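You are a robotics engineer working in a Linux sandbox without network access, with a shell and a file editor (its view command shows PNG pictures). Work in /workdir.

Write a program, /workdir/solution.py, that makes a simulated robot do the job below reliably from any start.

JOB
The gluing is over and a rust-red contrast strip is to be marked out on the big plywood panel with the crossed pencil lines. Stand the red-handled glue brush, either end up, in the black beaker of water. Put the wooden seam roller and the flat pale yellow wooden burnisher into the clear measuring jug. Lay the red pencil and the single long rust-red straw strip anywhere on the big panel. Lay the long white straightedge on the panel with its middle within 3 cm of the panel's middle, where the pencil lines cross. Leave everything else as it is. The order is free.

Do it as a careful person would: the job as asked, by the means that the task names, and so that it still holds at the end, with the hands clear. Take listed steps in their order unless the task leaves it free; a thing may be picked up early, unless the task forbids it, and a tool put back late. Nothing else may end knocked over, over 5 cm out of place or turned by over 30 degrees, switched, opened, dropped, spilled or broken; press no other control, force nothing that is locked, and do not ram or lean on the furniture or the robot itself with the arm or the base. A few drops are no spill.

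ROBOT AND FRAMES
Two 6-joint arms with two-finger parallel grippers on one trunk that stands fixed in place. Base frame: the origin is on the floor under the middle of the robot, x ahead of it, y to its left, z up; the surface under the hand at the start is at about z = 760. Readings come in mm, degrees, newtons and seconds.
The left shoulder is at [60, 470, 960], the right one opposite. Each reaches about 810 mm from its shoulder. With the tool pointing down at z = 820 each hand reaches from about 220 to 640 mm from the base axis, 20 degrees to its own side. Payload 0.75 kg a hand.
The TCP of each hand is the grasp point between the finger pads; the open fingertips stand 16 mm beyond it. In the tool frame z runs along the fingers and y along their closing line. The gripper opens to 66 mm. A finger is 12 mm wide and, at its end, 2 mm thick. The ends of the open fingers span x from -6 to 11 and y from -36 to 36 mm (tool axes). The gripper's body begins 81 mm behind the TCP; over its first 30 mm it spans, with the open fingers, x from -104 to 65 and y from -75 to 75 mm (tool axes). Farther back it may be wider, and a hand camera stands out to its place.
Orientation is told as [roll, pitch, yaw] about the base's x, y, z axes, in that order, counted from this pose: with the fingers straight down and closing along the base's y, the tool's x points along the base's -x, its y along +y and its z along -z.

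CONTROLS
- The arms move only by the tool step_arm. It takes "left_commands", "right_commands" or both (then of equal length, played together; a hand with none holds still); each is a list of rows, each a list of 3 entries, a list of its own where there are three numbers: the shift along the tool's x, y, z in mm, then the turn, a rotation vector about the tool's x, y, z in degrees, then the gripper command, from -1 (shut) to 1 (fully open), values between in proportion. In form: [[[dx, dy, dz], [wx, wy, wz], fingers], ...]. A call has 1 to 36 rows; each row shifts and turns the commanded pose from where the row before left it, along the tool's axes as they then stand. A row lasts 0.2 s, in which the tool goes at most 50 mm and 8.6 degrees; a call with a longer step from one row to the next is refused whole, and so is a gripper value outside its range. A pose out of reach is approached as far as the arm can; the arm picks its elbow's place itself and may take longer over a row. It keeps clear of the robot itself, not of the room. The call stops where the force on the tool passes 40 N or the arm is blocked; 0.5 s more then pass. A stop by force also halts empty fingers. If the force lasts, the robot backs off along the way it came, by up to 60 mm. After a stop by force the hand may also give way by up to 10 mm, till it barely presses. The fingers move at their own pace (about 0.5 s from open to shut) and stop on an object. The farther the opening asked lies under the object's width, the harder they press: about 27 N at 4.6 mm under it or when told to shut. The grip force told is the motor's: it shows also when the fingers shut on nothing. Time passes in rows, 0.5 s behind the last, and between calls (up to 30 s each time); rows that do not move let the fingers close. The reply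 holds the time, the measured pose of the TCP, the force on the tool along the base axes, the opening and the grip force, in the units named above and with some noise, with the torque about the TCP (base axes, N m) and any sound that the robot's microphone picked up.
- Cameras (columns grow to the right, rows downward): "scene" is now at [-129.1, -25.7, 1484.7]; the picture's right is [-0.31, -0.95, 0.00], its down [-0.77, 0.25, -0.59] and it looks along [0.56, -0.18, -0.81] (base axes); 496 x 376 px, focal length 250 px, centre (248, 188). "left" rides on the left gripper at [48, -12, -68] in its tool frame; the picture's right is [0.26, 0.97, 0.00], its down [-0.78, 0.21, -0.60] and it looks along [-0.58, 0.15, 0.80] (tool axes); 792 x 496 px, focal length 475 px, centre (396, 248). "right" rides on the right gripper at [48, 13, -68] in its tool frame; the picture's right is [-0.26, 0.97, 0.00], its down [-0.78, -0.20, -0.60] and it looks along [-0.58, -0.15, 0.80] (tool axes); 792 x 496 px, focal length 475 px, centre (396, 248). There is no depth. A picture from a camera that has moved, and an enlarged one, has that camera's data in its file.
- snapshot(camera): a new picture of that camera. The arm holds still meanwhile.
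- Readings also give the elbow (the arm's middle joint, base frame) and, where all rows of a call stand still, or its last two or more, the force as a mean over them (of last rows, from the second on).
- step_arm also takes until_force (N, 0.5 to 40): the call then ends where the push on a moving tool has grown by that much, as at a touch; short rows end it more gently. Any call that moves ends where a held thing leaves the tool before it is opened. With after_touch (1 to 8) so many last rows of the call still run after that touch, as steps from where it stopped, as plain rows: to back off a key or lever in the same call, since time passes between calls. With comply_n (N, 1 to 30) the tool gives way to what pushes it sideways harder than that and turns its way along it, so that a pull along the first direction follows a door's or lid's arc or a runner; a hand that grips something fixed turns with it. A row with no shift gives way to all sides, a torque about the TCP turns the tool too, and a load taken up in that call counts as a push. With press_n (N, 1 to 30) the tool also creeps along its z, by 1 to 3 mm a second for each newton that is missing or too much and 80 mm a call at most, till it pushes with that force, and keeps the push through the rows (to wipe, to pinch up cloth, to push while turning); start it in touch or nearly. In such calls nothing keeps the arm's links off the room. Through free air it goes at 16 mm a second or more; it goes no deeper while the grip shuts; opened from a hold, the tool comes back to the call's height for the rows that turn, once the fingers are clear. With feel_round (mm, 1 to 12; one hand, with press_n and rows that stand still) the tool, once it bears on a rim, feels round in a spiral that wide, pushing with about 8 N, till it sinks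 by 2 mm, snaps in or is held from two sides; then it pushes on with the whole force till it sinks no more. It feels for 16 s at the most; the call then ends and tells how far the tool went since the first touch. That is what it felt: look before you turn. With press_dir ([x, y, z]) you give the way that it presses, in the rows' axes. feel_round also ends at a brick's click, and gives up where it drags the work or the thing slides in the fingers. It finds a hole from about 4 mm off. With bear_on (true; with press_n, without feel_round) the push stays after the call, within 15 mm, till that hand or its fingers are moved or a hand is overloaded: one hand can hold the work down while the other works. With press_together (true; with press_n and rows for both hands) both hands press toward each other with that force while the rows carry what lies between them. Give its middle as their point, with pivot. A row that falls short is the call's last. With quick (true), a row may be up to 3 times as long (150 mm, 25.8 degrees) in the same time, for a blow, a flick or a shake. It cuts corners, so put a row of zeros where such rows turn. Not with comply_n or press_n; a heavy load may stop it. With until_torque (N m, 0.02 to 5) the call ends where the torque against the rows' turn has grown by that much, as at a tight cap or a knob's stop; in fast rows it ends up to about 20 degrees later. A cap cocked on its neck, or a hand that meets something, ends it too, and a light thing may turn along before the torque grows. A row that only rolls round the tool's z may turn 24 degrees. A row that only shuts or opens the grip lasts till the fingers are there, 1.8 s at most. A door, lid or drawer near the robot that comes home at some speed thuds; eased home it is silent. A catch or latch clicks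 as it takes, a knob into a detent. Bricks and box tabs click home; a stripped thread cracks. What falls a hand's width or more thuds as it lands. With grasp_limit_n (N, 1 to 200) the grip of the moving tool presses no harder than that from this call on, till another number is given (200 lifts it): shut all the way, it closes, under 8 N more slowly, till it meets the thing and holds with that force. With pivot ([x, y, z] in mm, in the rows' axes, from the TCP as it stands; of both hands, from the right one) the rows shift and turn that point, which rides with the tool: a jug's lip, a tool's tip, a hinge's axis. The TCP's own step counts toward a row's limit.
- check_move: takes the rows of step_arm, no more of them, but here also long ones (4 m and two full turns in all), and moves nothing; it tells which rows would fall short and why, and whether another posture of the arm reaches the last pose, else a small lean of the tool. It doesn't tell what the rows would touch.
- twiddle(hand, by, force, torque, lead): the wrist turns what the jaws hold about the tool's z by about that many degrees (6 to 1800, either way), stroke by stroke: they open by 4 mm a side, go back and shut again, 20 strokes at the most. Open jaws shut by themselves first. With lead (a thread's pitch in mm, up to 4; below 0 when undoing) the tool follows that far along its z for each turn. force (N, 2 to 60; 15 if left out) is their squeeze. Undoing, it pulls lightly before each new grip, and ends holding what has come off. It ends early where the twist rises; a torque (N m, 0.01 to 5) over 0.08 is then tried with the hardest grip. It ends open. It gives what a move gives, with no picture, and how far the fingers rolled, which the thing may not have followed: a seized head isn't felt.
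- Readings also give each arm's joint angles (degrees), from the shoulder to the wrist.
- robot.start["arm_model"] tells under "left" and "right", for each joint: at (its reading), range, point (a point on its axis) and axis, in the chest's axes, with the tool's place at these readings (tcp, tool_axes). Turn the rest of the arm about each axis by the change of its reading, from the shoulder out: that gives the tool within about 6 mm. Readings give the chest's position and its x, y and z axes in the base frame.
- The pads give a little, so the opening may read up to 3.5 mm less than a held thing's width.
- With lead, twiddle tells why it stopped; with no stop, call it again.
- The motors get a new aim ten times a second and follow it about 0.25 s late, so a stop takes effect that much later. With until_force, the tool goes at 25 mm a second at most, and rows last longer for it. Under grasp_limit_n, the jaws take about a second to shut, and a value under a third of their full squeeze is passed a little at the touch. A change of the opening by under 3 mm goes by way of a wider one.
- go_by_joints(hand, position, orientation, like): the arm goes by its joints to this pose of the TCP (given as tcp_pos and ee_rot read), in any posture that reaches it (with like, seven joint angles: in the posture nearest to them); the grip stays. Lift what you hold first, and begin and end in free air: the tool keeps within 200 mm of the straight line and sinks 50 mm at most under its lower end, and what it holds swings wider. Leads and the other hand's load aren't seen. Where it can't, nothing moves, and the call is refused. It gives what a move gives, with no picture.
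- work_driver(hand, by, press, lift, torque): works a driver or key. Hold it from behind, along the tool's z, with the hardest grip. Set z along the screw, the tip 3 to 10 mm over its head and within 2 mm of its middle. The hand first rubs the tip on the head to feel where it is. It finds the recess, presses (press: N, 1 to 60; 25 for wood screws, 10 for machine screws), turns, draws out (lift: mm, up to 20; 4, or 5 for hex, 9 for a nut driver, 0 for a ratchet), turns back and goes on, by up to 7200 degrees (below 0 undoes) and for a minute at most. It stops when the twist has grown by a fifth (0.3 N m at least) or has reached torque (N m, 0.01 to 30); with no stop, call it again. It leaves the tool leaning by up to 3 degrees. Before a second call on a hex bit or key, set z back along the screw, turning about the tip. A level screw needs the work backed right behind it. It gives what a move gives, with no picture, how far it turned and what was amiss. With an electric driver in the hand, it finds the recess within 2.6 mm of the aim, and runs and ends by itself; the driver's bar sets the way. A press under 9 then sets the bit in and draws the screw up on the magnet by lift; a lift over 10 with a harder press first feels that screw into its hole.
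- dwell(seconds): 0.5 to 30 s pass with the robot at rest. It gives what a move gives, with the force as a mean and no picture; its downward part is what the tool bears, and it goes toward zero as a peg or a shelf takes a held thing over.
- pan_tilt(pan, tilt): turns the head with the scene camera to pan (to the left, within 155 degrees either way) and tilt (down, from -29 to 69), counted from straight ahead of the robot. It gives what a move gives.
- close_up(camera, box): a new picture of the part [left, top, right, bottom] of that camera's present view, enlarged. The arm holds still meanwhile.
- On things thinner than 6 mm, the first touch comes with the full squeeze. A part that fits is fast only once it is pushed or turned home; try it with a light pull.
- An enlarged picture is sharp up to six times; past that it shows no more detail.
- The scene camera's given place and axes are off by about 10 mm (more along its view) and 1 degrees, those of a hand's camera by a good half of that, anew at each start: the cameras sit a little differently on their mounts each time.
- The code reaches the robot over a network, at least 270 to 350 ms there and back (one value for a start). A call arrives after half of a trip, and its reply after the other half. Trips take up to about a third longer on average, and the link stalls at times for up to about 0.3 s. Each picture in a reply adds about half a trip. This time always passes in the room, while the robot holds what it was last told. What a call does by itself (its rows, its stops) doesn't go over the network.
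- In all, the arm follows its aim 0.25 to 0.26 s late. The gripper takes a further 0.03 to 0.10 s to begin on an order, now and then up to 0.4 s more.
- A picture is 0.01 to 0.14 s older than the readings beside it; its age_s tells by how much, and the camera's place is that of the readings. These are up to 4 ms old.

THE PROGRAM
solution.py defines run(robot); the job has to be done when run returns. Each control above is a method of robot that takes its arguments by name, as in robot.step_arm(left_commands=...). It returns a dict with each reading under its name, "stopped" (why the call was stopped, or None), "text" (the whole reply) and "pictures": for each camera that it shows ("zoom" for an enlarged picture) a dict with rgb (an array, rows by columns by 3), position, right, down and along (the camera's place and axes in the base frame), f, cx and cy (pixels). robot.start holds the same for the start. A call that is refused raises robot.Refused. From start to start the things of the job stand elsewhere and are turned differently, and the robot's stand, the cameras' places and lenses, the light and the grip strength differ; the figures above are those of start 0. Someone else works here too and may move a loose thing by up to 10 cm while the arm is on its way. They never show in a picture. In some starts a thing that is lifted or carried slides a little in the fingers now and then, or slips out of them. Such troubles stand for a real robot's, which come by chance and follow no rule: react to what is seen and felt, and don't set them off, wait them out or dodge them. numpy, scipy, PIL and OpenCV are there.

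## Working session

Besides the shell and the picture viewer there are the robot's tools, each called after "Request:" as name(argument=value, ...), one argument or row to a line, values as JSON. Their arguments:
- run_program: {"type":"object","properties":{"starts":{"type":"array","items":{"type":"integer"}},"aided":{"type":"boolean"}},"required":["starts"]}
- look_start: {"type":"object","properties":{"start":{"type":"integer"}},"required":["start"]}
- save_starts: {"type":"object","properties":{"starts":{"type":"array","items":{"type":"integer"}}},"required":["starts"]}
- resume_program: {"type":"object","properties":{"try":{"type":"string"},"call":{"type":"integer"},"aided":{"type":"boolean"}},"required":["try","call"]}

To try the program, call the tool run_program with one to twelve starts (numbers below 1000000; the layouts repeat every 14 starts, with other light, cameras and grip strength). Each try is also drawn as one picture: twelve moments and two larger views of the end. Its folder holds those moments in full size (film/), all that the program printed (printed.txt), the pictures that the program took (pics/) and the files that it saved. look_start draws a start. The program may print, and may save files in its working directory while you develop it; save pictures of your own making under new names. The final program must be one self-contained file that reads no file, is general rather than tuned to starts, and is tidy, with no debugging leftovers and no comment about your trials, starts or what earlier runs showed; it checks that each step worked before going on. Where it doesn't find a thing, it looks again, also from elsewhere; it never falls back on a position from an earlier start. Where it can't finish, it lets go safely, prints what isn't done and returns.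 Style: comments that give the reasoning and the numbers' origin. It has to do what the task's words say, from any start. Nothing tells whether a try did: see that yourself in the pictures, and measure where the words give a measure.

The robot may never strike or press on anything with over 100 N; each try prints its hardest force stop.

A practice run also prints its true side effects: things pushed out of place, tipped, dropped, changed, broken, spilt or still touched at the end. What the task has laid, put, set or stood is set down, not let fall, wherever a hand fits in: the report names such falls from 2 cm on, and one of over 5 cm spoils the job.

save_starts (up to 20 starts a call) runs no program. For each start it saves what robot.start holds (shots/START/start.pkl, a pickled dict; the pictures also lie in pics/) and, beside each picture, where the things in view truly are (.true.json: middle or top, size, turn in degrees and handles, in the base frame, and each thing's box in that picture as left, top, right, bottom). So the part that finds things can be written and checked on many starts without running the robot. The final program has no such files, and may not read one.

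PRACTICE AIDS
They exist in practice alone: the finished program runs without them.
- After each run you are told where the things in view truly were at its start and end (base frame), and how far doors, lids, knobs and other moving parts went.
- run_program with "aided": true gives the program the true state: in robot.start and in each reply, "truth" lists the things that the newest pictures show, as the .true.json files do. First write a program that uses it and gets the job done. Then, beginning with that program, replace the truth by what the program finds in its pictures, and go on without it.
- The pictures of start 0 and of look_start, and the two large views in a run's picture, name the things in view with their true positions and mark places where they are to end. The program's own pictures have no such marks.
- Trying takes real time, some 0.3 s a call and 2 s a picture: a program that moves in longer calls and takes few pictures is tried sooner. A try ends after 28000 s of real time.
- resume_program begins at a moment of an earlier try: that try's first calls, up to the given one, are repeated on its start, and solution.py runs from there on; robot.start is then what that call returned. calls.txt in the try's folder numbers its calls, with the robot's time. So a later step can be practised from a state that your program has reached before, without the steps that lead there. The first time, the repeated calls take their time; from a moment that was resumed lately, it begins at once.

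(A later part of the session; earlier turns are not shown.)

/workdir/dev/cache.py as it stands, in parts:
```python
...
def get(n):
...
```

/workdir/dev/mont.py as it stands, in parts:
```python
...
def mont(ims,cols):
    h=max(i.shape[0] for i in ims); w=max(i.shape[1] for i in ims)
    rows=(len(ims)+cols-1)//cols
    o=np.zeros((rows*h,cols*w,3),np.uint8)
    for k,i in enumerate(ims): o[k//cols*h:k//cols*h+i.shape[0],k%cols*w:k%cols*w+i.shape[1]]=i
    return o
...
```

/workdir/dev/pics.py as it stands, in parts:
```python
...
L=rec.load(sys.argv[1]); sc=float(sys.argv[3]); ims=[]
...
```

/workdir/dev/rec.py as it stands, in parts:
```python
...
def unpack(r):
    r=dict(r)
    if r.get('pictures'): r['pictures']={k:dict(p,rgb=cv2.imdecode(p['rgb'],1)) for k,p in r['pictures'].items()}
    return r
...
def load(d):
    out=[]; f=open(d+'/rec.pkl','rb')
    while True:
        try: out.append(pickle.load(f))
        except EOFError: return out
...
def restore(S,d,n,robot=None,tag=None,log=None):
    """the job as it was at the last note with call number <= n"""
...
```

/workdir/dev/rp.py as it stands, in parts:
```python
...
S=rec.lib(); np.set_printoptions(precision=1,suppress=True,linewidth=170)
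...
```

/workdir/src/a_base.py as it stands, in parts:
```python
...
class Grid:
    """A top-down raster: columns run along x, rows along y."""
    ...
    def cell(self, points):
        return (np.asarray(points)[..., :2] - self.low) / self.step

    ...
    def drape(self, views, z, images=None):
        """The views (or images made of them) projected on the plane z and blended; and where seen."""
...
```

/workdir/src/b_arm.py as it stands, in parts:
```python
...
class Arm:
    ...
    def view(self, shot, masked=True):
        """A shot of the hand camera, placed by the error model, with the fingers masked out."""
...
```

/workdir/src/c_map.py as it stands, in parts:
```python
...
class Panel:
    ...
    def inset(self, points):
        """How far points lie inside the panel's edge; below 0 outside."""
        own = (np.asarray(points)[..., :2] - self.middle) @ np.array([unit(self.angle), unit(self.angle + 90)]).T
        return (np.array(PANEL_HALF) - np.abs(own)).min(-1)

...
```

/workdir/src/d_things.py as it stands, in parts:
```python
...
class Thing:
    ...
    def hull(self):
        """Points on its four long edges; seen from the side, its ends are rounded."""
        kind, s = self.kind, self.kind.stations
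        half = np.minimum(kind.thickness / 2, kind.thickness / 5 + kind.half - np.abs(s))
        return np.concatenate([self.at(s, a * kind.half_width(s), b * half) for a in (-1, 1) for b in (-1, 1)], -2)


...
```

```bash
cd /workdir && cat dev/rec.py dev/rp.py dev/stub.py dev/ed.py dev/p4.py; ls runs 2>/dev/null | tail -20; ls
```

```text
import pickle,cv2,numpy as np,glob,os
def pack(r):
    r=dict(r)
    if r.get('pictures'): r['pictures']={k:dict(p,rgb=cv2.imencode('.png',p['rgb'])[1]) for k,p in r['pictures'].items()}
    return r
def unpack(r):
    r=dict(r)
    if r.get('pictures'): r['pictures']={k:dict(p,rgb=cv2.imdecode(p['rgb'],1)) for k,p in r['pictures'].items()}
    return r
class Rec:
    def __init__(s,robot):
        s.r=robot; s.start=robot.start; s.Refused=robot.Refused; s.f=open('rec.pkl','wb'); s.n=0; pickle.dump(('start',{},pack(robot.start)),s.f)
    def __getattr__(s,name):
        def call(**k):
            r=getattr(s.r,name)(**k); s.n+=1; s.last=r; pickle.dump((name,k,pack(r)),s.f); s.f.flush(); return r
        return call
def load(d):
    out=[]; f=open(d+'/rec.pkl','rb')
    while True:
        try: out.append(pickle.load(f))
        except EOFError: return out
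class End(BaseException): pass
class Replay:
    class Refused(Exception): pass
    def __init__(s,d): s.log=load(d); s.start=unpack(s.log[0][2]); s.n=0
    def __getattr__(s,name):
        def call(**k):
            s.n+=1
            if s.n>=len(s.log): raise End('end of record')
            if s.log[s.n][0]!=name: raise End(f'diverged at {s.n}: {name} vs {s.log[s.n][0]}')
            s.last=unpack(s.log[s.n][2]); return s.last
        return call
def source(): return ''.join(open(f).read() for f in sorted(glob.glob('/workdir/src/*.py')))
def lib():
    import types,sys; m=sys.modules['sol']=types.ModuleType('sol'); open('/tmp/sol_%d.py'%os.getpid(),'w').write(source()); exec(compile(source(),'/tmp/sol_%d.py'%os.getpid(),'exec'),m.__dict__); return m
def fmt(a):
    if hasattr(a,'name'): return a.name.split()[-1][:8]
    if isinstance(a,(np.ndarray,list,tuple)): return '['+' '.join(fmt(v) for v in a)+']'
    if isinstance(a,(float,np.floating)): return ('%.2f' if abs(a)<1 else '%.1f' if abs(a)<20 else '%.0f')%a
    return str(a)
def devrun(robot):
    S=lib(); r=Rec(robot); f=open('notes.txt','w')
    def note(*a): f.write('%d '%r.n+' '.join(fmt(v) for v in a)+'\n'); f.flush()
    S.note=note; S.run(r)
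class Hybrid:
    """replays the first n calls of a record, then goes live (and records the whole)"""
    def __init__(s,robot,d,n):
        s.old=Replay(d); s.live=robot; s.upto=n; s.start=s.old.start; s.Refused=robot.Refused
    def __getattr__(s,name):
        return getattr(s.old if s.old.n<s.upto else s.live,name)
def snap(S,job):
    arm={k:v for k,v in job.arm.__dict__.items() if k!='robot'}
    rest={k:v for k,v in job.__dict__.items() if k not in('arm','scene','hand_views')}
    return dict(arm=arm,job=rest,scene=(job.scene.rise,job.scene.tilt),vessels=[(V.xy,V.spout,V.contents) for V in (S.JUG,S.BEAKER)])
def pickler(S,f):
    class P(pickle.Pickler):
        def persistent_id(s,o): return ('k',o.name) if isinstance(o,S.Kind) else ('v',o.name) if isinstance(o,S.Vessel) else None
    return P(f)
def unpickler(S,f):
    class U(pickle.Unpickler):
        def persistent_load(s,i): return next(o for o in S.KINDS+[S.JUG,S.BEAKER] if o.name==i[1])
    return U(f)
def hook(S,r,where='.'):
    f=open(where+'/notes.txt','w'); g=open(where+'/state.pkl','wb'); box={}
    def note(*a):
        f.write('%d '%r.n+' '.join(fmt(v) for v in a)+'\n'); f.flush()
        fr=sys._getframe(1)
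        while fr and not isinstance(fr.f_locals.get('self',fr.f_locals.get('job')),S.Job): fr=fr.f_back
        if fr and a[0] in('things','plan','replan','held','standing','SETBACK','seen','grip'):
            job=fr.f_locals.get('self',fr.f_locals.get('job'))
            if hasattr(job,'things'): pickler(S,g).dump((r.n,a[0],snap(S,job))); g.flush()
    S.note=note
import sys
def devrun(robot):
    S=lib(); r=Rec(robot); open('src.py','w').write(source()); hook(S,r); S.run(r)
def states(S,d):
    f=open(d+'/state.pkl','rb'); out=[]
    while True:
        try: out.append(unpickler(S,f).load())
        except EOFError: return out
def restore(S,d,n,robot=None,tag=None,log=None):
    """the job as it was at the last note with call number <= n"""
    log=log or load(d); st=[s for s in states(S,d) if s[0]<=n and (tag is None or s[1]==tag)][-1][2]
    job=S.Job.__new__(S.Job); job.__dict__.update(st['job']); job.arm=S.Arm.__new__(S.Arm); job.arm.__dict__.update(st['arm'],robot=robot)
    job.scene=S.Scene.__new__(S.Scene); job.scene.robot=robot; job.scene.rise,job.scene.tilt=st['scene']
    job.scene.whole=next(unpack(r)['pictures']['scene'] for nm,k,r in log if nm=='snapshot' and k['camera']=='scene')
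    for V,s in zip((S.JUG,S.BEAKER),st['vessels']): V.xy,V.spout,V.contents=s
    job.hand_views=[]; arm=job.arm; job.tries=getattr(job,'tries',None) or job.picks
    for nm,k,r in log[:36]:
        if nm=='snapshot' and k['camera']=='right':
            pic=unpack(r)['pictures']['right']; told=S.View(pic); R=told.axes@arm.mount[1].T
            job.hand_views.append(arm.view((pic,S.inverse(told.place-R@arm.mount[0],R),66.)))
    return job
"""replay a run with the current source up to the end of the record (or call n); returns job"""
import sys,os; sys.path.insert(0,'/workdir/dev')
import rec,numpy as np,cv2,pickle
from mont import mont
from vis import show
S=rec.lib(); np.set_printoptions(precision=1,suppress=True,linewidth=170)
def base(d):
    """job after calibration, cached"""
    f=d+'/job.pkl'; r=rec.Replay(d)
    if os.path.exists(f):
        job,n=pickle.load(open(f,'rb')); r.n=n
    else:
        job=S.Job(r); job.arm.robot=job.scene.robot=None; pickle.dump((job,r.n),open(f,'wb'))
    job.arm.robot=job.scene.robot=r
    return job,r
def shot(job,r,i):
    """hand view of call i"""
    pic=rec.unpack(r.log[i][2])['pictures']['right']; told=S.View(pic); arm=job.arm
    R=told.axes@arm.mount[1].T; q=S.inverse(told.place-R@arm.mount[0],R)
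    op=next(r.log[j][2]['right_opening'] for j in range(i,-1,-1) if 'right_opening' in r.log[j][2])
    v=arm.view((pic,q,op)); v.q=q; v.opening=op; return v
def zoom(job,r,i): return job.scene.view(rec.unpack(r.log[i][2])['pictures']['zoom'])
def draw(v,*sets):
    im=np.ascontiguousarray(v.rgb[...,::-1]); cols=[(0,255,0),(255,0,255),(255,255,0),(0,255,255)]
    for k,P in enumerate(sets):
        for u in v.pixel(np.reshape(P,(-1,3))).clip(-999,9999): cv2.circle(im,tuple(np.rint(u).astype(int)),2 if im.shape[1]>600 else 1,cols[k%4],-1)
    return im
def truth(r,i,name): return next((t for t in r.log[i][2].get('truth',[]) if name in t['name']),None)
import sys; sys.path.insert(0,'/workdir/dev')
import rec
def run(robot): rec.devrun(robot)
def sub(f,a,b,cnt=1):
    s=open('/workdir/src/'+f).read(); assert a in s,(f,a); open('/workdir/src/'+f,'w').write(s.replace(a,b,cnt))
def between(f,a,b,new):
    s=open('/workdir/src/'+f).read(); i=s.index(a); j=s.index(b,i) if b else len(s); open('/workdir/src/'+f,'w').write(s[:i]+new+s[j:])
"""offline: the whole job's plans in a layout"""
import sys,time; from cache import *
np.set_printoptions(precision=1,suppress=True,linewidth=170)
for n in map(int,sys.argv[1:]):
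    c=get(n); job=S.Job.__new__(S.Job); job.arm=arm=c.arm; job.panel=c.panel; job.hand_views=c.hand; job.held=None; job.tries=dict.fromkeys(S.KINDS,0)
    job.things=S.find_things(c.views,c.panel); out=['%.2f'%min(t.score for t in job.things.values()),len(job.things)]
    for V in (S.JUG,S.BEAKER): V.xy=None; V.contents={}; job.locate(V,c.views)
    job.clutter=S.find_clutter(c.views,c.hand,c.panel,job.things.values(),(S.JUG,S.BEAKER)); t0=time.time()
    for it in range(12):
        pl=job.choose()
        if pl is None: break
        k=pl.thing.kind; job.tries[k]+=1; e=[arm.joints(*pl.grasp.tool(t))[2] for t in (pl.thing,pl.goal)]
        out.append('%s%s %.1f(%d,%d)'%(rec.fmt(k)[:5],'>' if pl.vessel else '',pl.room,*e)+(' g%d'%pl.x[-1] if pl.vessel else ''))
        if pl.vessel:
            del job.things[k]; g=pl.goal
            if k is S.ROLLER: g=S.standing(k,pl.vessel,*map(np.float64,(np.sign(pl.x[3]),36,pl.x[5],0,-33,0,0)))
            pl.vessel.contents[k]=g
        else: job.things[k]=pl.goal
    print(n%14,*out,'LEFT',[k.name for k in S.KINDS if not job.is_done(k)],'%.0fs'%(time.time()-t0),flush=True)
007_start17
007_start18
007_start20
007_start23
007_start27
008_start44
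009_start44
010_start46
010_start49
011_start44
012_start50
013_start50
014_start50
015_start44
015_start46
015_start49
016_start51
016_start52
016_start53
016_start54
dev
pics
runs
shots
solution.py
src
start0
view
```

```bash
cd /workdir && grep -v -E " (hover|miss|touch|vessel) " runs/016_start54/notes.txt | cut -c1-170 | head -90; ls runs/016_start54
```

```text
40 things [[burnishe 0.89] [straight 0.87] [pencil 0.86] [brush 0.86] [straw 0.84] [roller 0.80]]
40 direct roller -5.0 [2.9 8.6 0.38 -1.0 11.4 25 64 -22 -33 0.09]
40 ideal 10.1 [-61 24 -0.46 0.74 17.3 95 -21 -11.3 -5.9 2.7] turning 10.2
40 plan roller 9.1 [0.34 -9.1 -0.76 0.00 -92 -138 -48]
44 seen roller 0.14 -0.51 3.4 0.60
44 SETBACK the seam roller is no longer where it was
52 things [[burnishe 0.89] [straight 0.87] [pencil 0.86] [brush 0.85] [straw 0.84] [roller 0.63]]
52 direct roller -5.1 [-61 36 0.21 -0.45 17.9 180 -80 -20 33 4.3]
52 ideal 10.3 [-61 23 -1.0 0.77 18.1 42 7.9 -15.5 8.6 0.11] turning 10.1
52 plan roller 9.3 [-9.4 -26 1.0 0.00 -94 -136 154]
56 seen roller 0.76 0.27 0.69 1.8
60 grip 22 24
63 held [1.5 -0.15 0.06 -0.52] [0.19 0.17]
63 slid 1.8 22
67 held [-2.0 -0.08 -0.02 0.91] [0.31 0.28]
67 slid 2.5 22
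79 things [[burnishe 0.89] [straight 0.87] [pencil 0.86] [brush 0.85] [straw 0.84] [roller 0.57]]
79 direct roller 4.7 [-61 21 -0.74 0.86 17.7 34 11.6 -10.6 8.3 0.00]
79 ideal 10.1 [-61 24 -0.46 0.74 17.3 95 -21 -11.3 -5.9 2.7] turning 7.1
79 plan roller 7.1 [20 15.2 0.16 0.00 -23 15.1 32]
83 seen roller 0.66 -2.5 -0.88 0.35
87 grip 17.3 18.5
90 held [-2.4 -0.55 -0.14 2.7] [0.19 0.13]
90 slid 5.7 17.4
94 held [-2.6 -0.51 -0.22 2.4] [0.21 0.16]
94 slid 5.4 17.4
106 things [[burnishe 0.89] [straight 0.87] [pencil 0.86] [brush 0.85] [straw 0.84] [roller 0.71]]
106 direct roller 10.4 [-60 23 -1.0 0.73 17.2 43 7.0 -13.7 8.7 0.00]
106 plan roller 10.4 [-60 23 -1.0 0.73 17.2 43 7.0 -13.7 8.7 0.00]
110 seen roller 0.68 -2.7 0.01 -0.19
114 grip 21 22
117 held [-2.6 -1.1 -0.24 -2.6] [0.10 0.07]
117 slid 5.9 21
123 held [1.7 -0.48 0.01 -2.9] [0.22 0.19]
123 slid 6.6 21
123 SETBACK the seam roller slid in the fingers
126 held [0.21 -0.03 0.01 -0.22] [0.22 0.22]
126 slid 0.54 21
126 replan 10.1 [-49 11.7 -0.36 0.68 19.6 60 -10.2 -16.0 -7.4 0.00]
132 held [-0.09 -0.10 0.06 -0.60] [0.19 0.19]
132 slid 1.4 21
145 standing roller 0.56 [8.5 2.5 830]
152 things [[burnishe 0.89] [straight 0.87] [pencil 0.86] [brush 0.85] [straw 0.84]]
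152 direct burnishe 8.8 [50 25 0.06 -0.17 7.9 71 28 5.1 25 12.4]
152 plan burnishe 8.8 [50 25 0.06 -0.17 7.9 71 28 5.1 25 12.4]
156 seen burnishe 0.94 1.2 0.32 0.26
160 grip 25 25
163 held [-0.01 -0.00 0.00 0.02] [-0.01 -0.01]
163 slid 0.04 25
168 held [-3.1 0.45 0.59 -0.01] [0.24 0.21]
168 slid 3.2 25
180 standing burnishe 0.29 [-23 28 839]
187 things [[straight 0.87] [pencil 0.86] [brush 0.85] [straw 0.84]]
187 direct brush 10.0 [-57 0.02 -0.90 0.38 16.7 86 3.5 -2.6 -4.2 0.00]
187 plan brush 10.0 [-57 0.02 -0.90 0.38 16.7 86 3.5 -2.6 -4.2 0.00]
191 seen brush 0.90 -2.0 -0.21 -0.08
195 grip 10.0 9.7
198 held [1.3 0.28 -0.13 -1.5] [0.40 0.37]
198 slid 4.5 10.0
203 held [3.0 -0.08 -0.75 -1.2] [0.39 0.30]
203 slid 4.4 10.0
215 standing brush 0.36 [2.8 25 843]
222 things [[straight 0.87] [pencil 0.86] [straw 0.84]]
222 plan straight 10.0 [44 -39 0.95 -0.03 4.9 5.9 -24]
226 seen straight 0.85 6.0 0.02 -0.11
230 grip 40 40
245 things [[straight 0.86] [pencil 0.86] [straw 0.84]]
245 plan pencil 14.0 [-0.12 0.15 -0.86 0.00 -69 -103 -9.4]
249 seen pencil 0.78 -1.3 0.18 -0.99
253 grip 6.0 7.6
268 things [[straw 0.92] [straight 0.86] [pencil 0.78]]
268 plan straw 10.2 [-2.8 0.45 1.0 0.00 -61 -62 -2.3]
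272 seen straw 0.86 0.93 0.20 0.30
279 pinch 5 18.9
280 pinch 9 12.0
281 pinch 15 1.4
281 grip 1.4 9.0
296 things [[straight 0.86] [pencil 0.78] [straw 0.51]]
296 plan straw 10.0 [0.85 -0.06 -0.21 0.00 -67 -65 6.3]
300 seen straw 0.62 -25 2.1 -2.1
300 SETBACK the rust straw is no longer where it was
308 things [[straight 0.86] [pencil 0.78] [straw 0.51]]
308 plan straw 10.0 [0.14 -0.17 -0.94 0.00 -66 -64 6.9]
312 seen straw 0.58 -9.4 0.74 -0.91
319 pinch 5 1.3
319 grip 1.3 9.0
334 things [[straight 0.86] [pencil 0.77] [straw 1.0]]
calls.txt
film
film.png
notes.txt
pics
printed.txt
rec.pkl
solution.py
src.py
state.pkl
```

```bash
cd /workdir && cat dev/pics.py dev/calls.py dev/cache.py dev/mont.py dev/redo.py
```

```text
"""python pics.py run cols scale call..."""
import sys; sys.path.insert(0,'/workdir/dev')
import rec,cv2,numpy as np
from mont import mont
L=rec.load(sys.argv[1]); sc=float(sys.argv[3]); ims=[]
for i in map(int,sys.argv[4:]):
    p=list(rec.unpack(L[i][2])['pictures'].values())[0]; im=np.ascontiguousarray(p['rgb'][...,::-1]); k=sc*496/im.shape[0]
    im=cv2.resize(im,None,fx=k,fy=k,interpolation=cv2.INTER_AREA if k<1 else cv2.INTER_CUBIC); cv2.putText(im,str(i),(4,16),0,.6,(0,255,255),1); ims.append(im)
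cv2.imwrite('/workdir/view/a.png',mont(ims,int(sys.argv[2])))
import sys; sys.path.insert(0,'/workdir/dev')
import rec
L=rec.load(sys.argv[1])
for i in map(int,sys.argv[2:]):
    n,k,r=L[i]; print('---',i,n,{a:(len(b) if a.endswith('commands') else b) for a,b in k.items()}); print('\n'.join(l for l in r['text'].split('\n') if not l.startswith(('left','chest','head','truth','right_elbow','right_joint')))[:700])
import sys,pickle,glob,os; sys.path.insert(0,'/workdir/dev')
import rec,numpy as np,cv2,json
S=rec.lib()
def build(d):
    robot=rec.Replay(d)
    arm=S.Arm(robot); S.withdraw_left_hand(robot); arm.swing(*S.PARKED)
    sc=S.Scene(robot); v=sc.survey(); panel=sc.level(v); v=[sc.view(k.picture) for k in v]
    cal=S.Calibration(arm,v); cal.run()
    n=int(d.split('start')[-1])
    enc=lambda p:dict(p,rgb=cv2.imencode('.png',p['rgb'])[1])
    pickle.dump(dict(dir=d,rise=sc.rise,tilt=sc.tilt,whole=enc(sc.whole),zooms=[enc(k.picture) for k in v],panel=(panel.middle,panel.angle),errors=arm.errors,shots=[(enc(s[0]),)+s[1:] for s in cal.shots]),open(f'/workdir/dev/c{n}.pkl','wb'))
class C: pass
def get(n):
    D=pickle.load(open(f'/workdir/dev/c{n}.pkl','rb')); dec=lambda p:dict(p,rgb=cv2.imdecode(p['rgb'],1))
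    c=C(); robot=C(); robot.start=rec.unpack(pickle.load(open(D['dir']+'/rec.pkl','rb'))[2]); c.robot=robot
    c.arm=S.Arm(robot); c.arm.errors=D['errors']
    c.scene=S.Scene.__new__(S.Scene); c.scene.rise=D['rise']; c.scene.tilt=D['tilt']; c.scene.whole=dec(D['whole'])
    c.views=[c.scene.view(dec(p)) for p in D['zooms']]; c.panel=S.Panel(*D['panel'])
    c.shots=[(dec(s[0]),)+s[1:] for s in D['shots']]; c.hand=[c.arm.view(s) for s in c.shots]
    T={}
    for cam in ['scene','left','right']:
        for t in json.load(open(f'/workdir/shots/{n%14}/pics/000_{cam}.true.json'))['things']: T[t['name']]=t
    c.truth=T
    return c
def have(): return sorted(int(os.path.basename(f)[1:-4]) for f in glob.glob('/workdir/dev/c[0-9]*.pkl'))
if __name__=='__main__':
    for d in sys.argv[1:]: build(os.path.abspath(d))
import cv2,numpy as np,sys
def mont(ims,cols):
    h=max(i.shape[0] for i in ims); w=max(i.shape[1] for i in ims)
    rows=(len(ims)+cols-1)//cols
    o=np.zeros((rows*h,cols*w,3),np.uint8)
    for k,i in enumerate(ims): o[k//cols*h:k//cols*h+i.shape[0],k%cols*w:k%cols*w+i.shape[1]]=i
    return o
if __name__=='__main__':
    out=sys.argv[1]; cols=int(sys.argv[2]); sc=float(sys.argv[3])
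    ims=[]
    for f in sys.argv[4:]:
        i=cv2.imread(f); i=cv2.resize(i,None,fx=sc,fy=sc,interpolation=cv2.INTER_AREA if sc<1 else cv2.INTER_CUBIC)
        cv2.putText(i,f[-28:],(4,14),0,0.45,(0,255,255),1); ims.append(i)
    cv2.imwrite(out,mont(ims,cols))
"""replays a run with the present source to write its state.pkl"""
import rec,sys,os
d=sys.argv[1]; S=rec.lib(); r=rec.Replay(d); os.rename(d+'/notes.txt',d+'/notes0.txt'); rec.hook(S,r,d)
try: S.run(r)
except rec.End as e: print(d,e)
```

```bash
cd /workdir && cat > dev/t1.py <<'E'
from rp import *
d='/workdir/runs/016_start54'; L=rec.load(d)
for i in (34,36,38,40,44,46,48,50,52,56):
    t=[t for t in L[i][2].get('truth',[]) if 'roller' in t['name']]
    print(i,L[i][0],[(k,t[0][k]) for k in t[0] if k in('middle','turn','top')] if t else None)
E
cd dev && python t1.py; cd ..; python dev/pics.py runs/016_start54 3 0.7 44 56 272 300 312 329
```

```text
34 step_arm []
36 close_up []
38 close_up []
40 close_up []
44 snapshot []
46 step_arm []
48 close_up []
50 close_up []
52 close_up []
56 snapshot []
```

View /workdir/view/a.png

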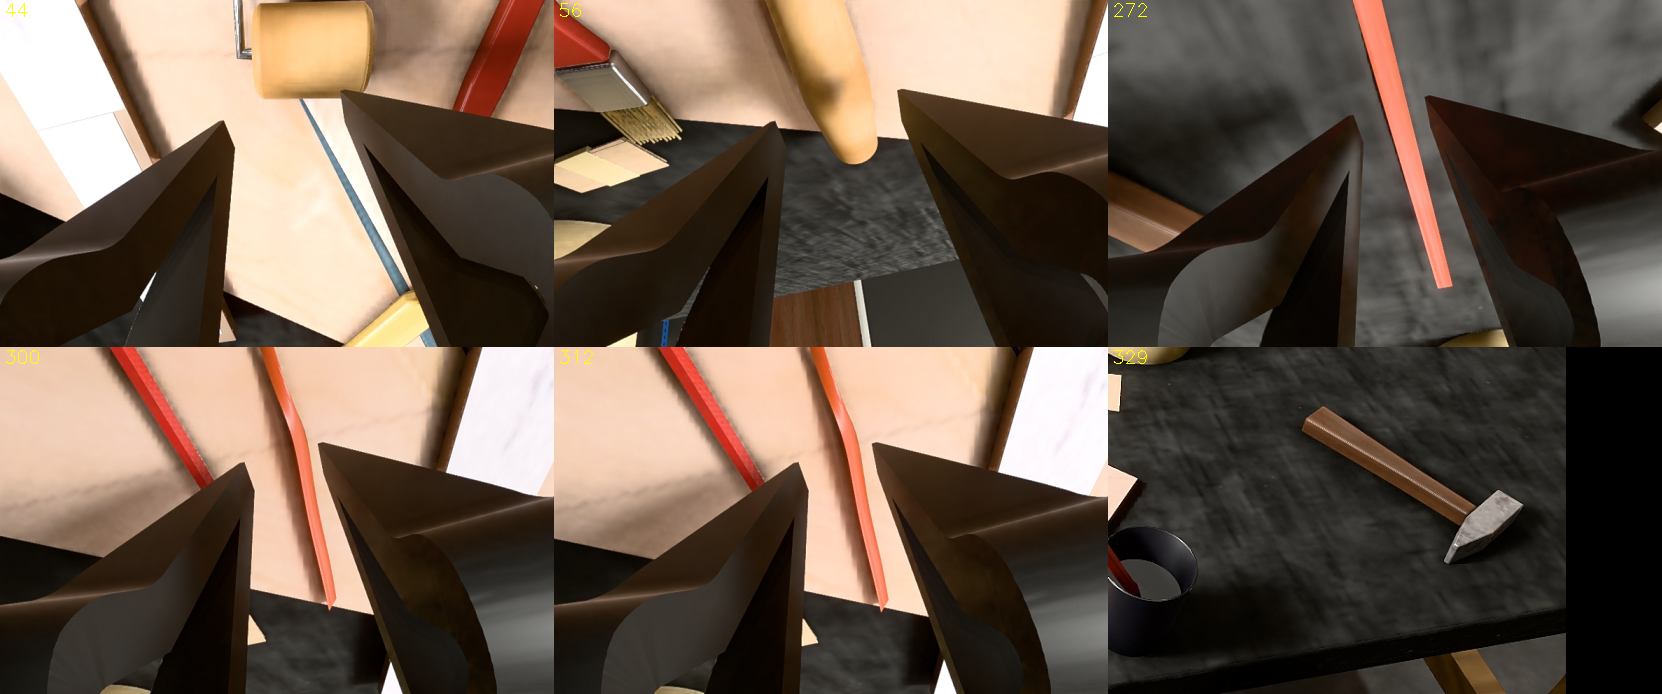

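```bash
cd /workdir && cat > dev/t1.py <<'E'
from rp import *
d='/workdir/runs/016_start54'; L=rec.load(d)
ims=[]
for n in (268,296,334):
    job=rec.restore(S,d,n,tag='things',log=L)
    views=[job.scene.view(rec.unpack(L[i][2])['pictures']['zoom']) for i in range(n-5,n+1)]
    g=S.Grid((280,-450),(800,100),1.0); rgb=g.drape(views,S.PANEL)[0].astype(np.uint8)[...,::-1].copy()
    t=job.things[S.STRAW]; print(t.middle,t.yaw,job.panel.middle,job.panel.angle,job.panel.inset(t.hull()).min())
    for P in t.at(np.array([-140,0,140.])): cv2.circle(rgb,tuple(np.rint(g.cell(P)).astype(int)),3,(0,255,0),1)
    ims.append(rgb[::-1])
cv2.imwrite('/workdir/view/a.png',mont(ims,3))
E
cd dev && python t1.py; grep -E "^(27[0-9]|28[0-9]|29[0-5]) " ../runs/016_start54/notes.txt
```

```text
[ 430.2 -484.9  760.2] 177.6258670609889 [ 537.4 -162.7] 44.028963193573176 -200.80794174339763
[ 510.  -232.4  769.2] -12.637862040285608 [ 537.4 -162.7] 44.028963193573176 -25.546688546749664
[ 448.3 -230.8  769.2] 170.82569621961593 [ 537.4 -162.7] 44.028963193573176 -2.7220644830389205
271 hover [2.1 0.41 1.0]
272 seen straw 0.86 0.93 0.20 0.30
273 miss 14 [0.48 0.23 0.74]
274 miss 6 [-0.43 0.10 -0.40]
275 touch 3.5 -0.45
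276 touch 1.4 -0.25
277 touch 1.00 1.6
278 touch 0.90 4.6
279 pinch 5 18.9
280 pinch 9 12.0
281 pinch 15 1.4
281 grip 1.4 9.0
284 hover [1.4 0.84 1.7]
285 miss 20 [-0.44 0.60 -0.13]
286 miss 8 [-0.18 -0.60 0.85]
287 miss 0 [0.97 0.89 1.9]
```

View /workdir/view/a.png

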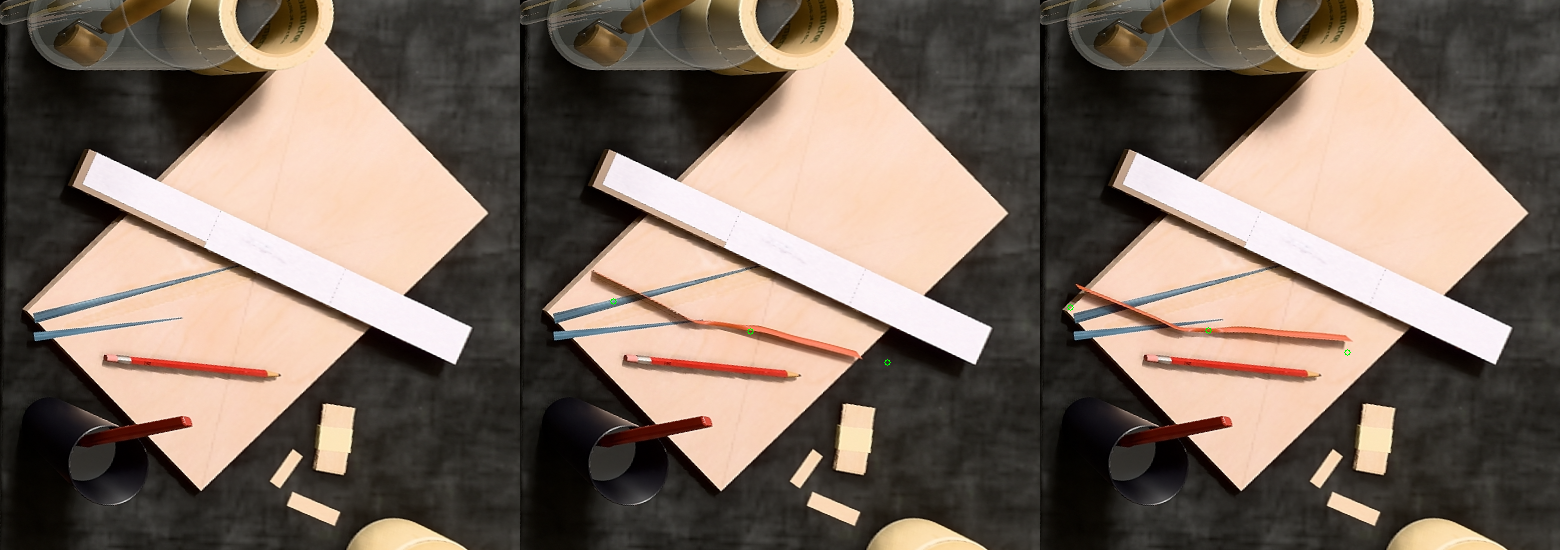

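```bash
cd /workdir && cat > dev/t1.py <<'E'
from cache import *
from mont import mont
ims=[]
for n in (14,29,16,17,18,33,20,35,22,23,38,25,40,27):
    c=get(n); g=S.Grid((250,-760),(880,250),2.2); rgb=g.drape(c.views,S.PANEL)[0].astype(np.uint8)[::-1,:,::-1].copy()
    cv2.putText(rgb,str(n%14),(4,20),0,.7,(0,255,255),2); ims.append(rgb)
cv2.imwrite('/workdir/view/a.png',mont(ims,7))
E
cd dev && python t1.py
```

```text
(no output)
```

View /workdir/view/a.png

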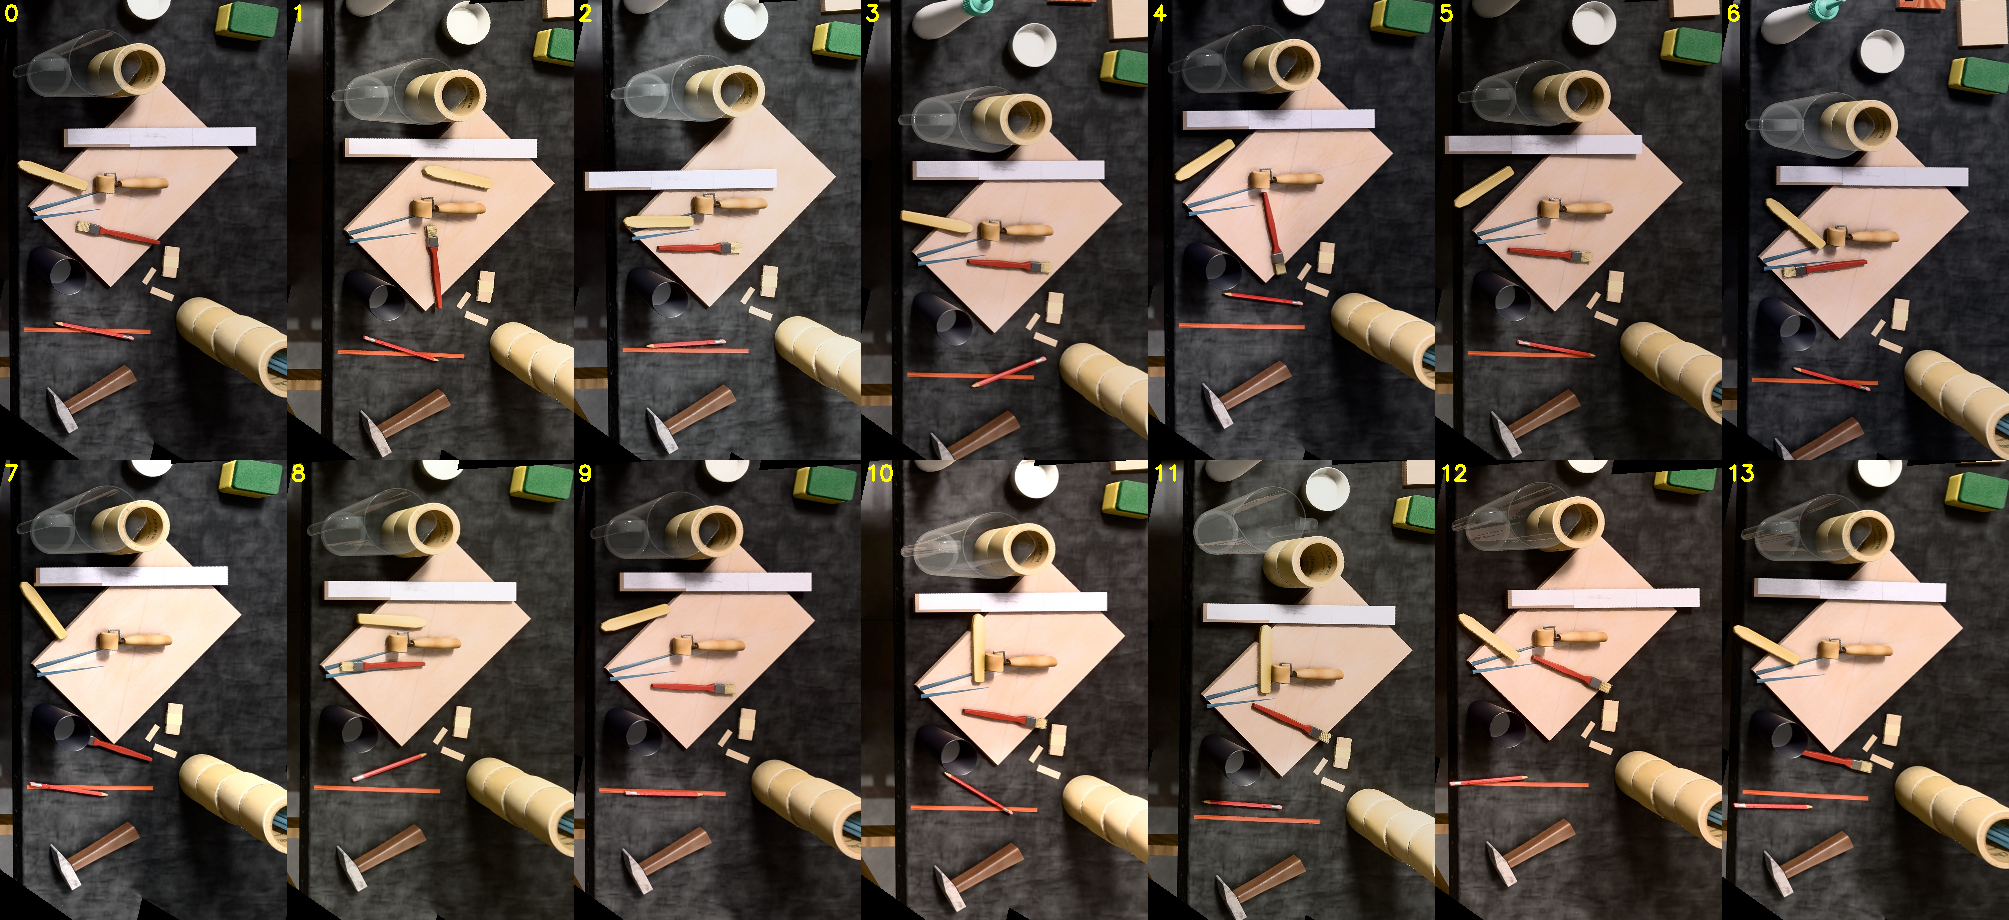

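```bash
cd /workdir && for d in runs/01[456]*; do echo $d; awk '/seen (pencil|straw)/{p=1} p&&/ (miss|touch|grip|pinch) /{printf "%s | ", $0} /grip/{if(p)print ""; p=0}' $d/notes.txt | sed -E 's/(^|\| )[0-9]+ /\1/g' | cut -c1-260; done
```

```text
runs/014_start50
runs/015_start44
runs/015_start46
miss 14 [-1.6 0.58 -2.5] | miss 6 [-2.9 -0.99 -1.1] | miss 0 [1.7 0.10 0.63] | grip 6.0 7.6 | 
miss 14 [1.5 -0.32 -0.83] | miss 6 [-0.08 -0.96 -0.27] | touch 3.2 -0.38 | touch 1.8 -0.82 | touch 0.62 -0.34 | touch 0.52 3.4 | grip 1.3 9.0 | 
runs/015_start49
miss 14 [1.1 -0.17 0.58] | miss 6 [-1.0 -0.66 0.34] | miss 0 [0.10 -1.1 0.08] | grip 6.2 7.6 | 
miss 14 [-0.06 0.11 -0.84] | miss 6 [-0.86 0.89 -0.36] | touch 3.2 -0.90 | touch 1.8 0.68 | touch 1.8 3.4 | grip 13.2 9.0 | 
miss 14 [-1.3 -0.50 0.37] | miss 6 [-2.2 -0.02 -1.9] | touch 2.8 -0.02 | touch 2.4 0.64 | touch 1.9 2.7 | touch 2.0 6.8 | grip 14.3 9.0 | 
miss 14 [0.65 -0.79 1.1] | miss 6 [-0.65 -0.56 0.43] | touch 3.1 -0.78 | touch 2.8 -1.5 | touch 2.0 3.6 | grip 18.5 9.0 | 
miss 14 [-0.02 -0.14 0.15] | miss 6 [-0.68 1.4 0.18] | touch 4.6 -0.06 | touch 2.5 -0.31 | touch 2.3 4.3 | grip 1.6 9.0 | 
runs/016_start51
miss 14 [-0.59 -0.26 -1.1] | miss 6 [-1.1 0.42 -0.56] | miss 0 [-1.6 0.41 0.26] | grip 6.1 7.6 | 
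runs/016_start52
miss 14 [-0.72 -0.42 -0.66] | miss 6 [0.15 0.62 0.55] | miss 0 [-2.3 0.60 0.20] | grip 6.2 7.6 | 
miss 14 [-2.3 0.36 -1.2] | miss 6 [-4.1 0.66 -2.7] | touch 2.6 -0.56 | touch 1.8 -1.4 | touch 1.7 3.1 | pinch 5 2.0 | grip 2.0 9.0 | 
runs/016_start53
miss 14 [-2.3 2.0 -1.4] | miss 6 [-0.04 -0.61 -0.09] | touch 5.1 0.51 | touch 3.9 0.82 | touch 1.0 0.66 | touch 0.84 2.4 | touch 0.74 6.1 | pinch 5 8.7 | pinch 9 1.7 | grip 1.7 9.0 | 
miss 14 [-0.72 0.34 -0.86] | miss 6 [-1.9 -0.53 -1.1] | miss 0 [-1.3 -1.3 -0.45] | grip 5.7 7.6 | 
runs/016_start54
miss 14 [0.14 0.23 0.76] | miss 6 [-0.07 0.43 -0.33] | miss 0 [0.12 0.20 0.53] | grip 6.0 7.6 | 
miss 14 [0.48 0.23 0.74] | miss 6 [-0.43 0.10 -0.40] | touch 3.5 -0.45 | touch 1.4 -0.25 | touch 1.00 1.6 | touch 0.90 4.6 | pinch 5 18.9 | pinch 9 12.0 | pinch 15 1.4 | grip 1.4 9.0 | 
miss 14 [0.52 -0.82 0.12] | miss 6 [-0.99 -0.47 -0.19] | touch 4.9 0.37 | touch 3.7 0.42 | touch 1.4 0.51 | touch 0.92 4.3 | pinch 5 1.3 | grip 1.3 9.0 | awk: fatal: cannot open file `runs/014_start50/notes.txt' for reading: No such file or directory
```

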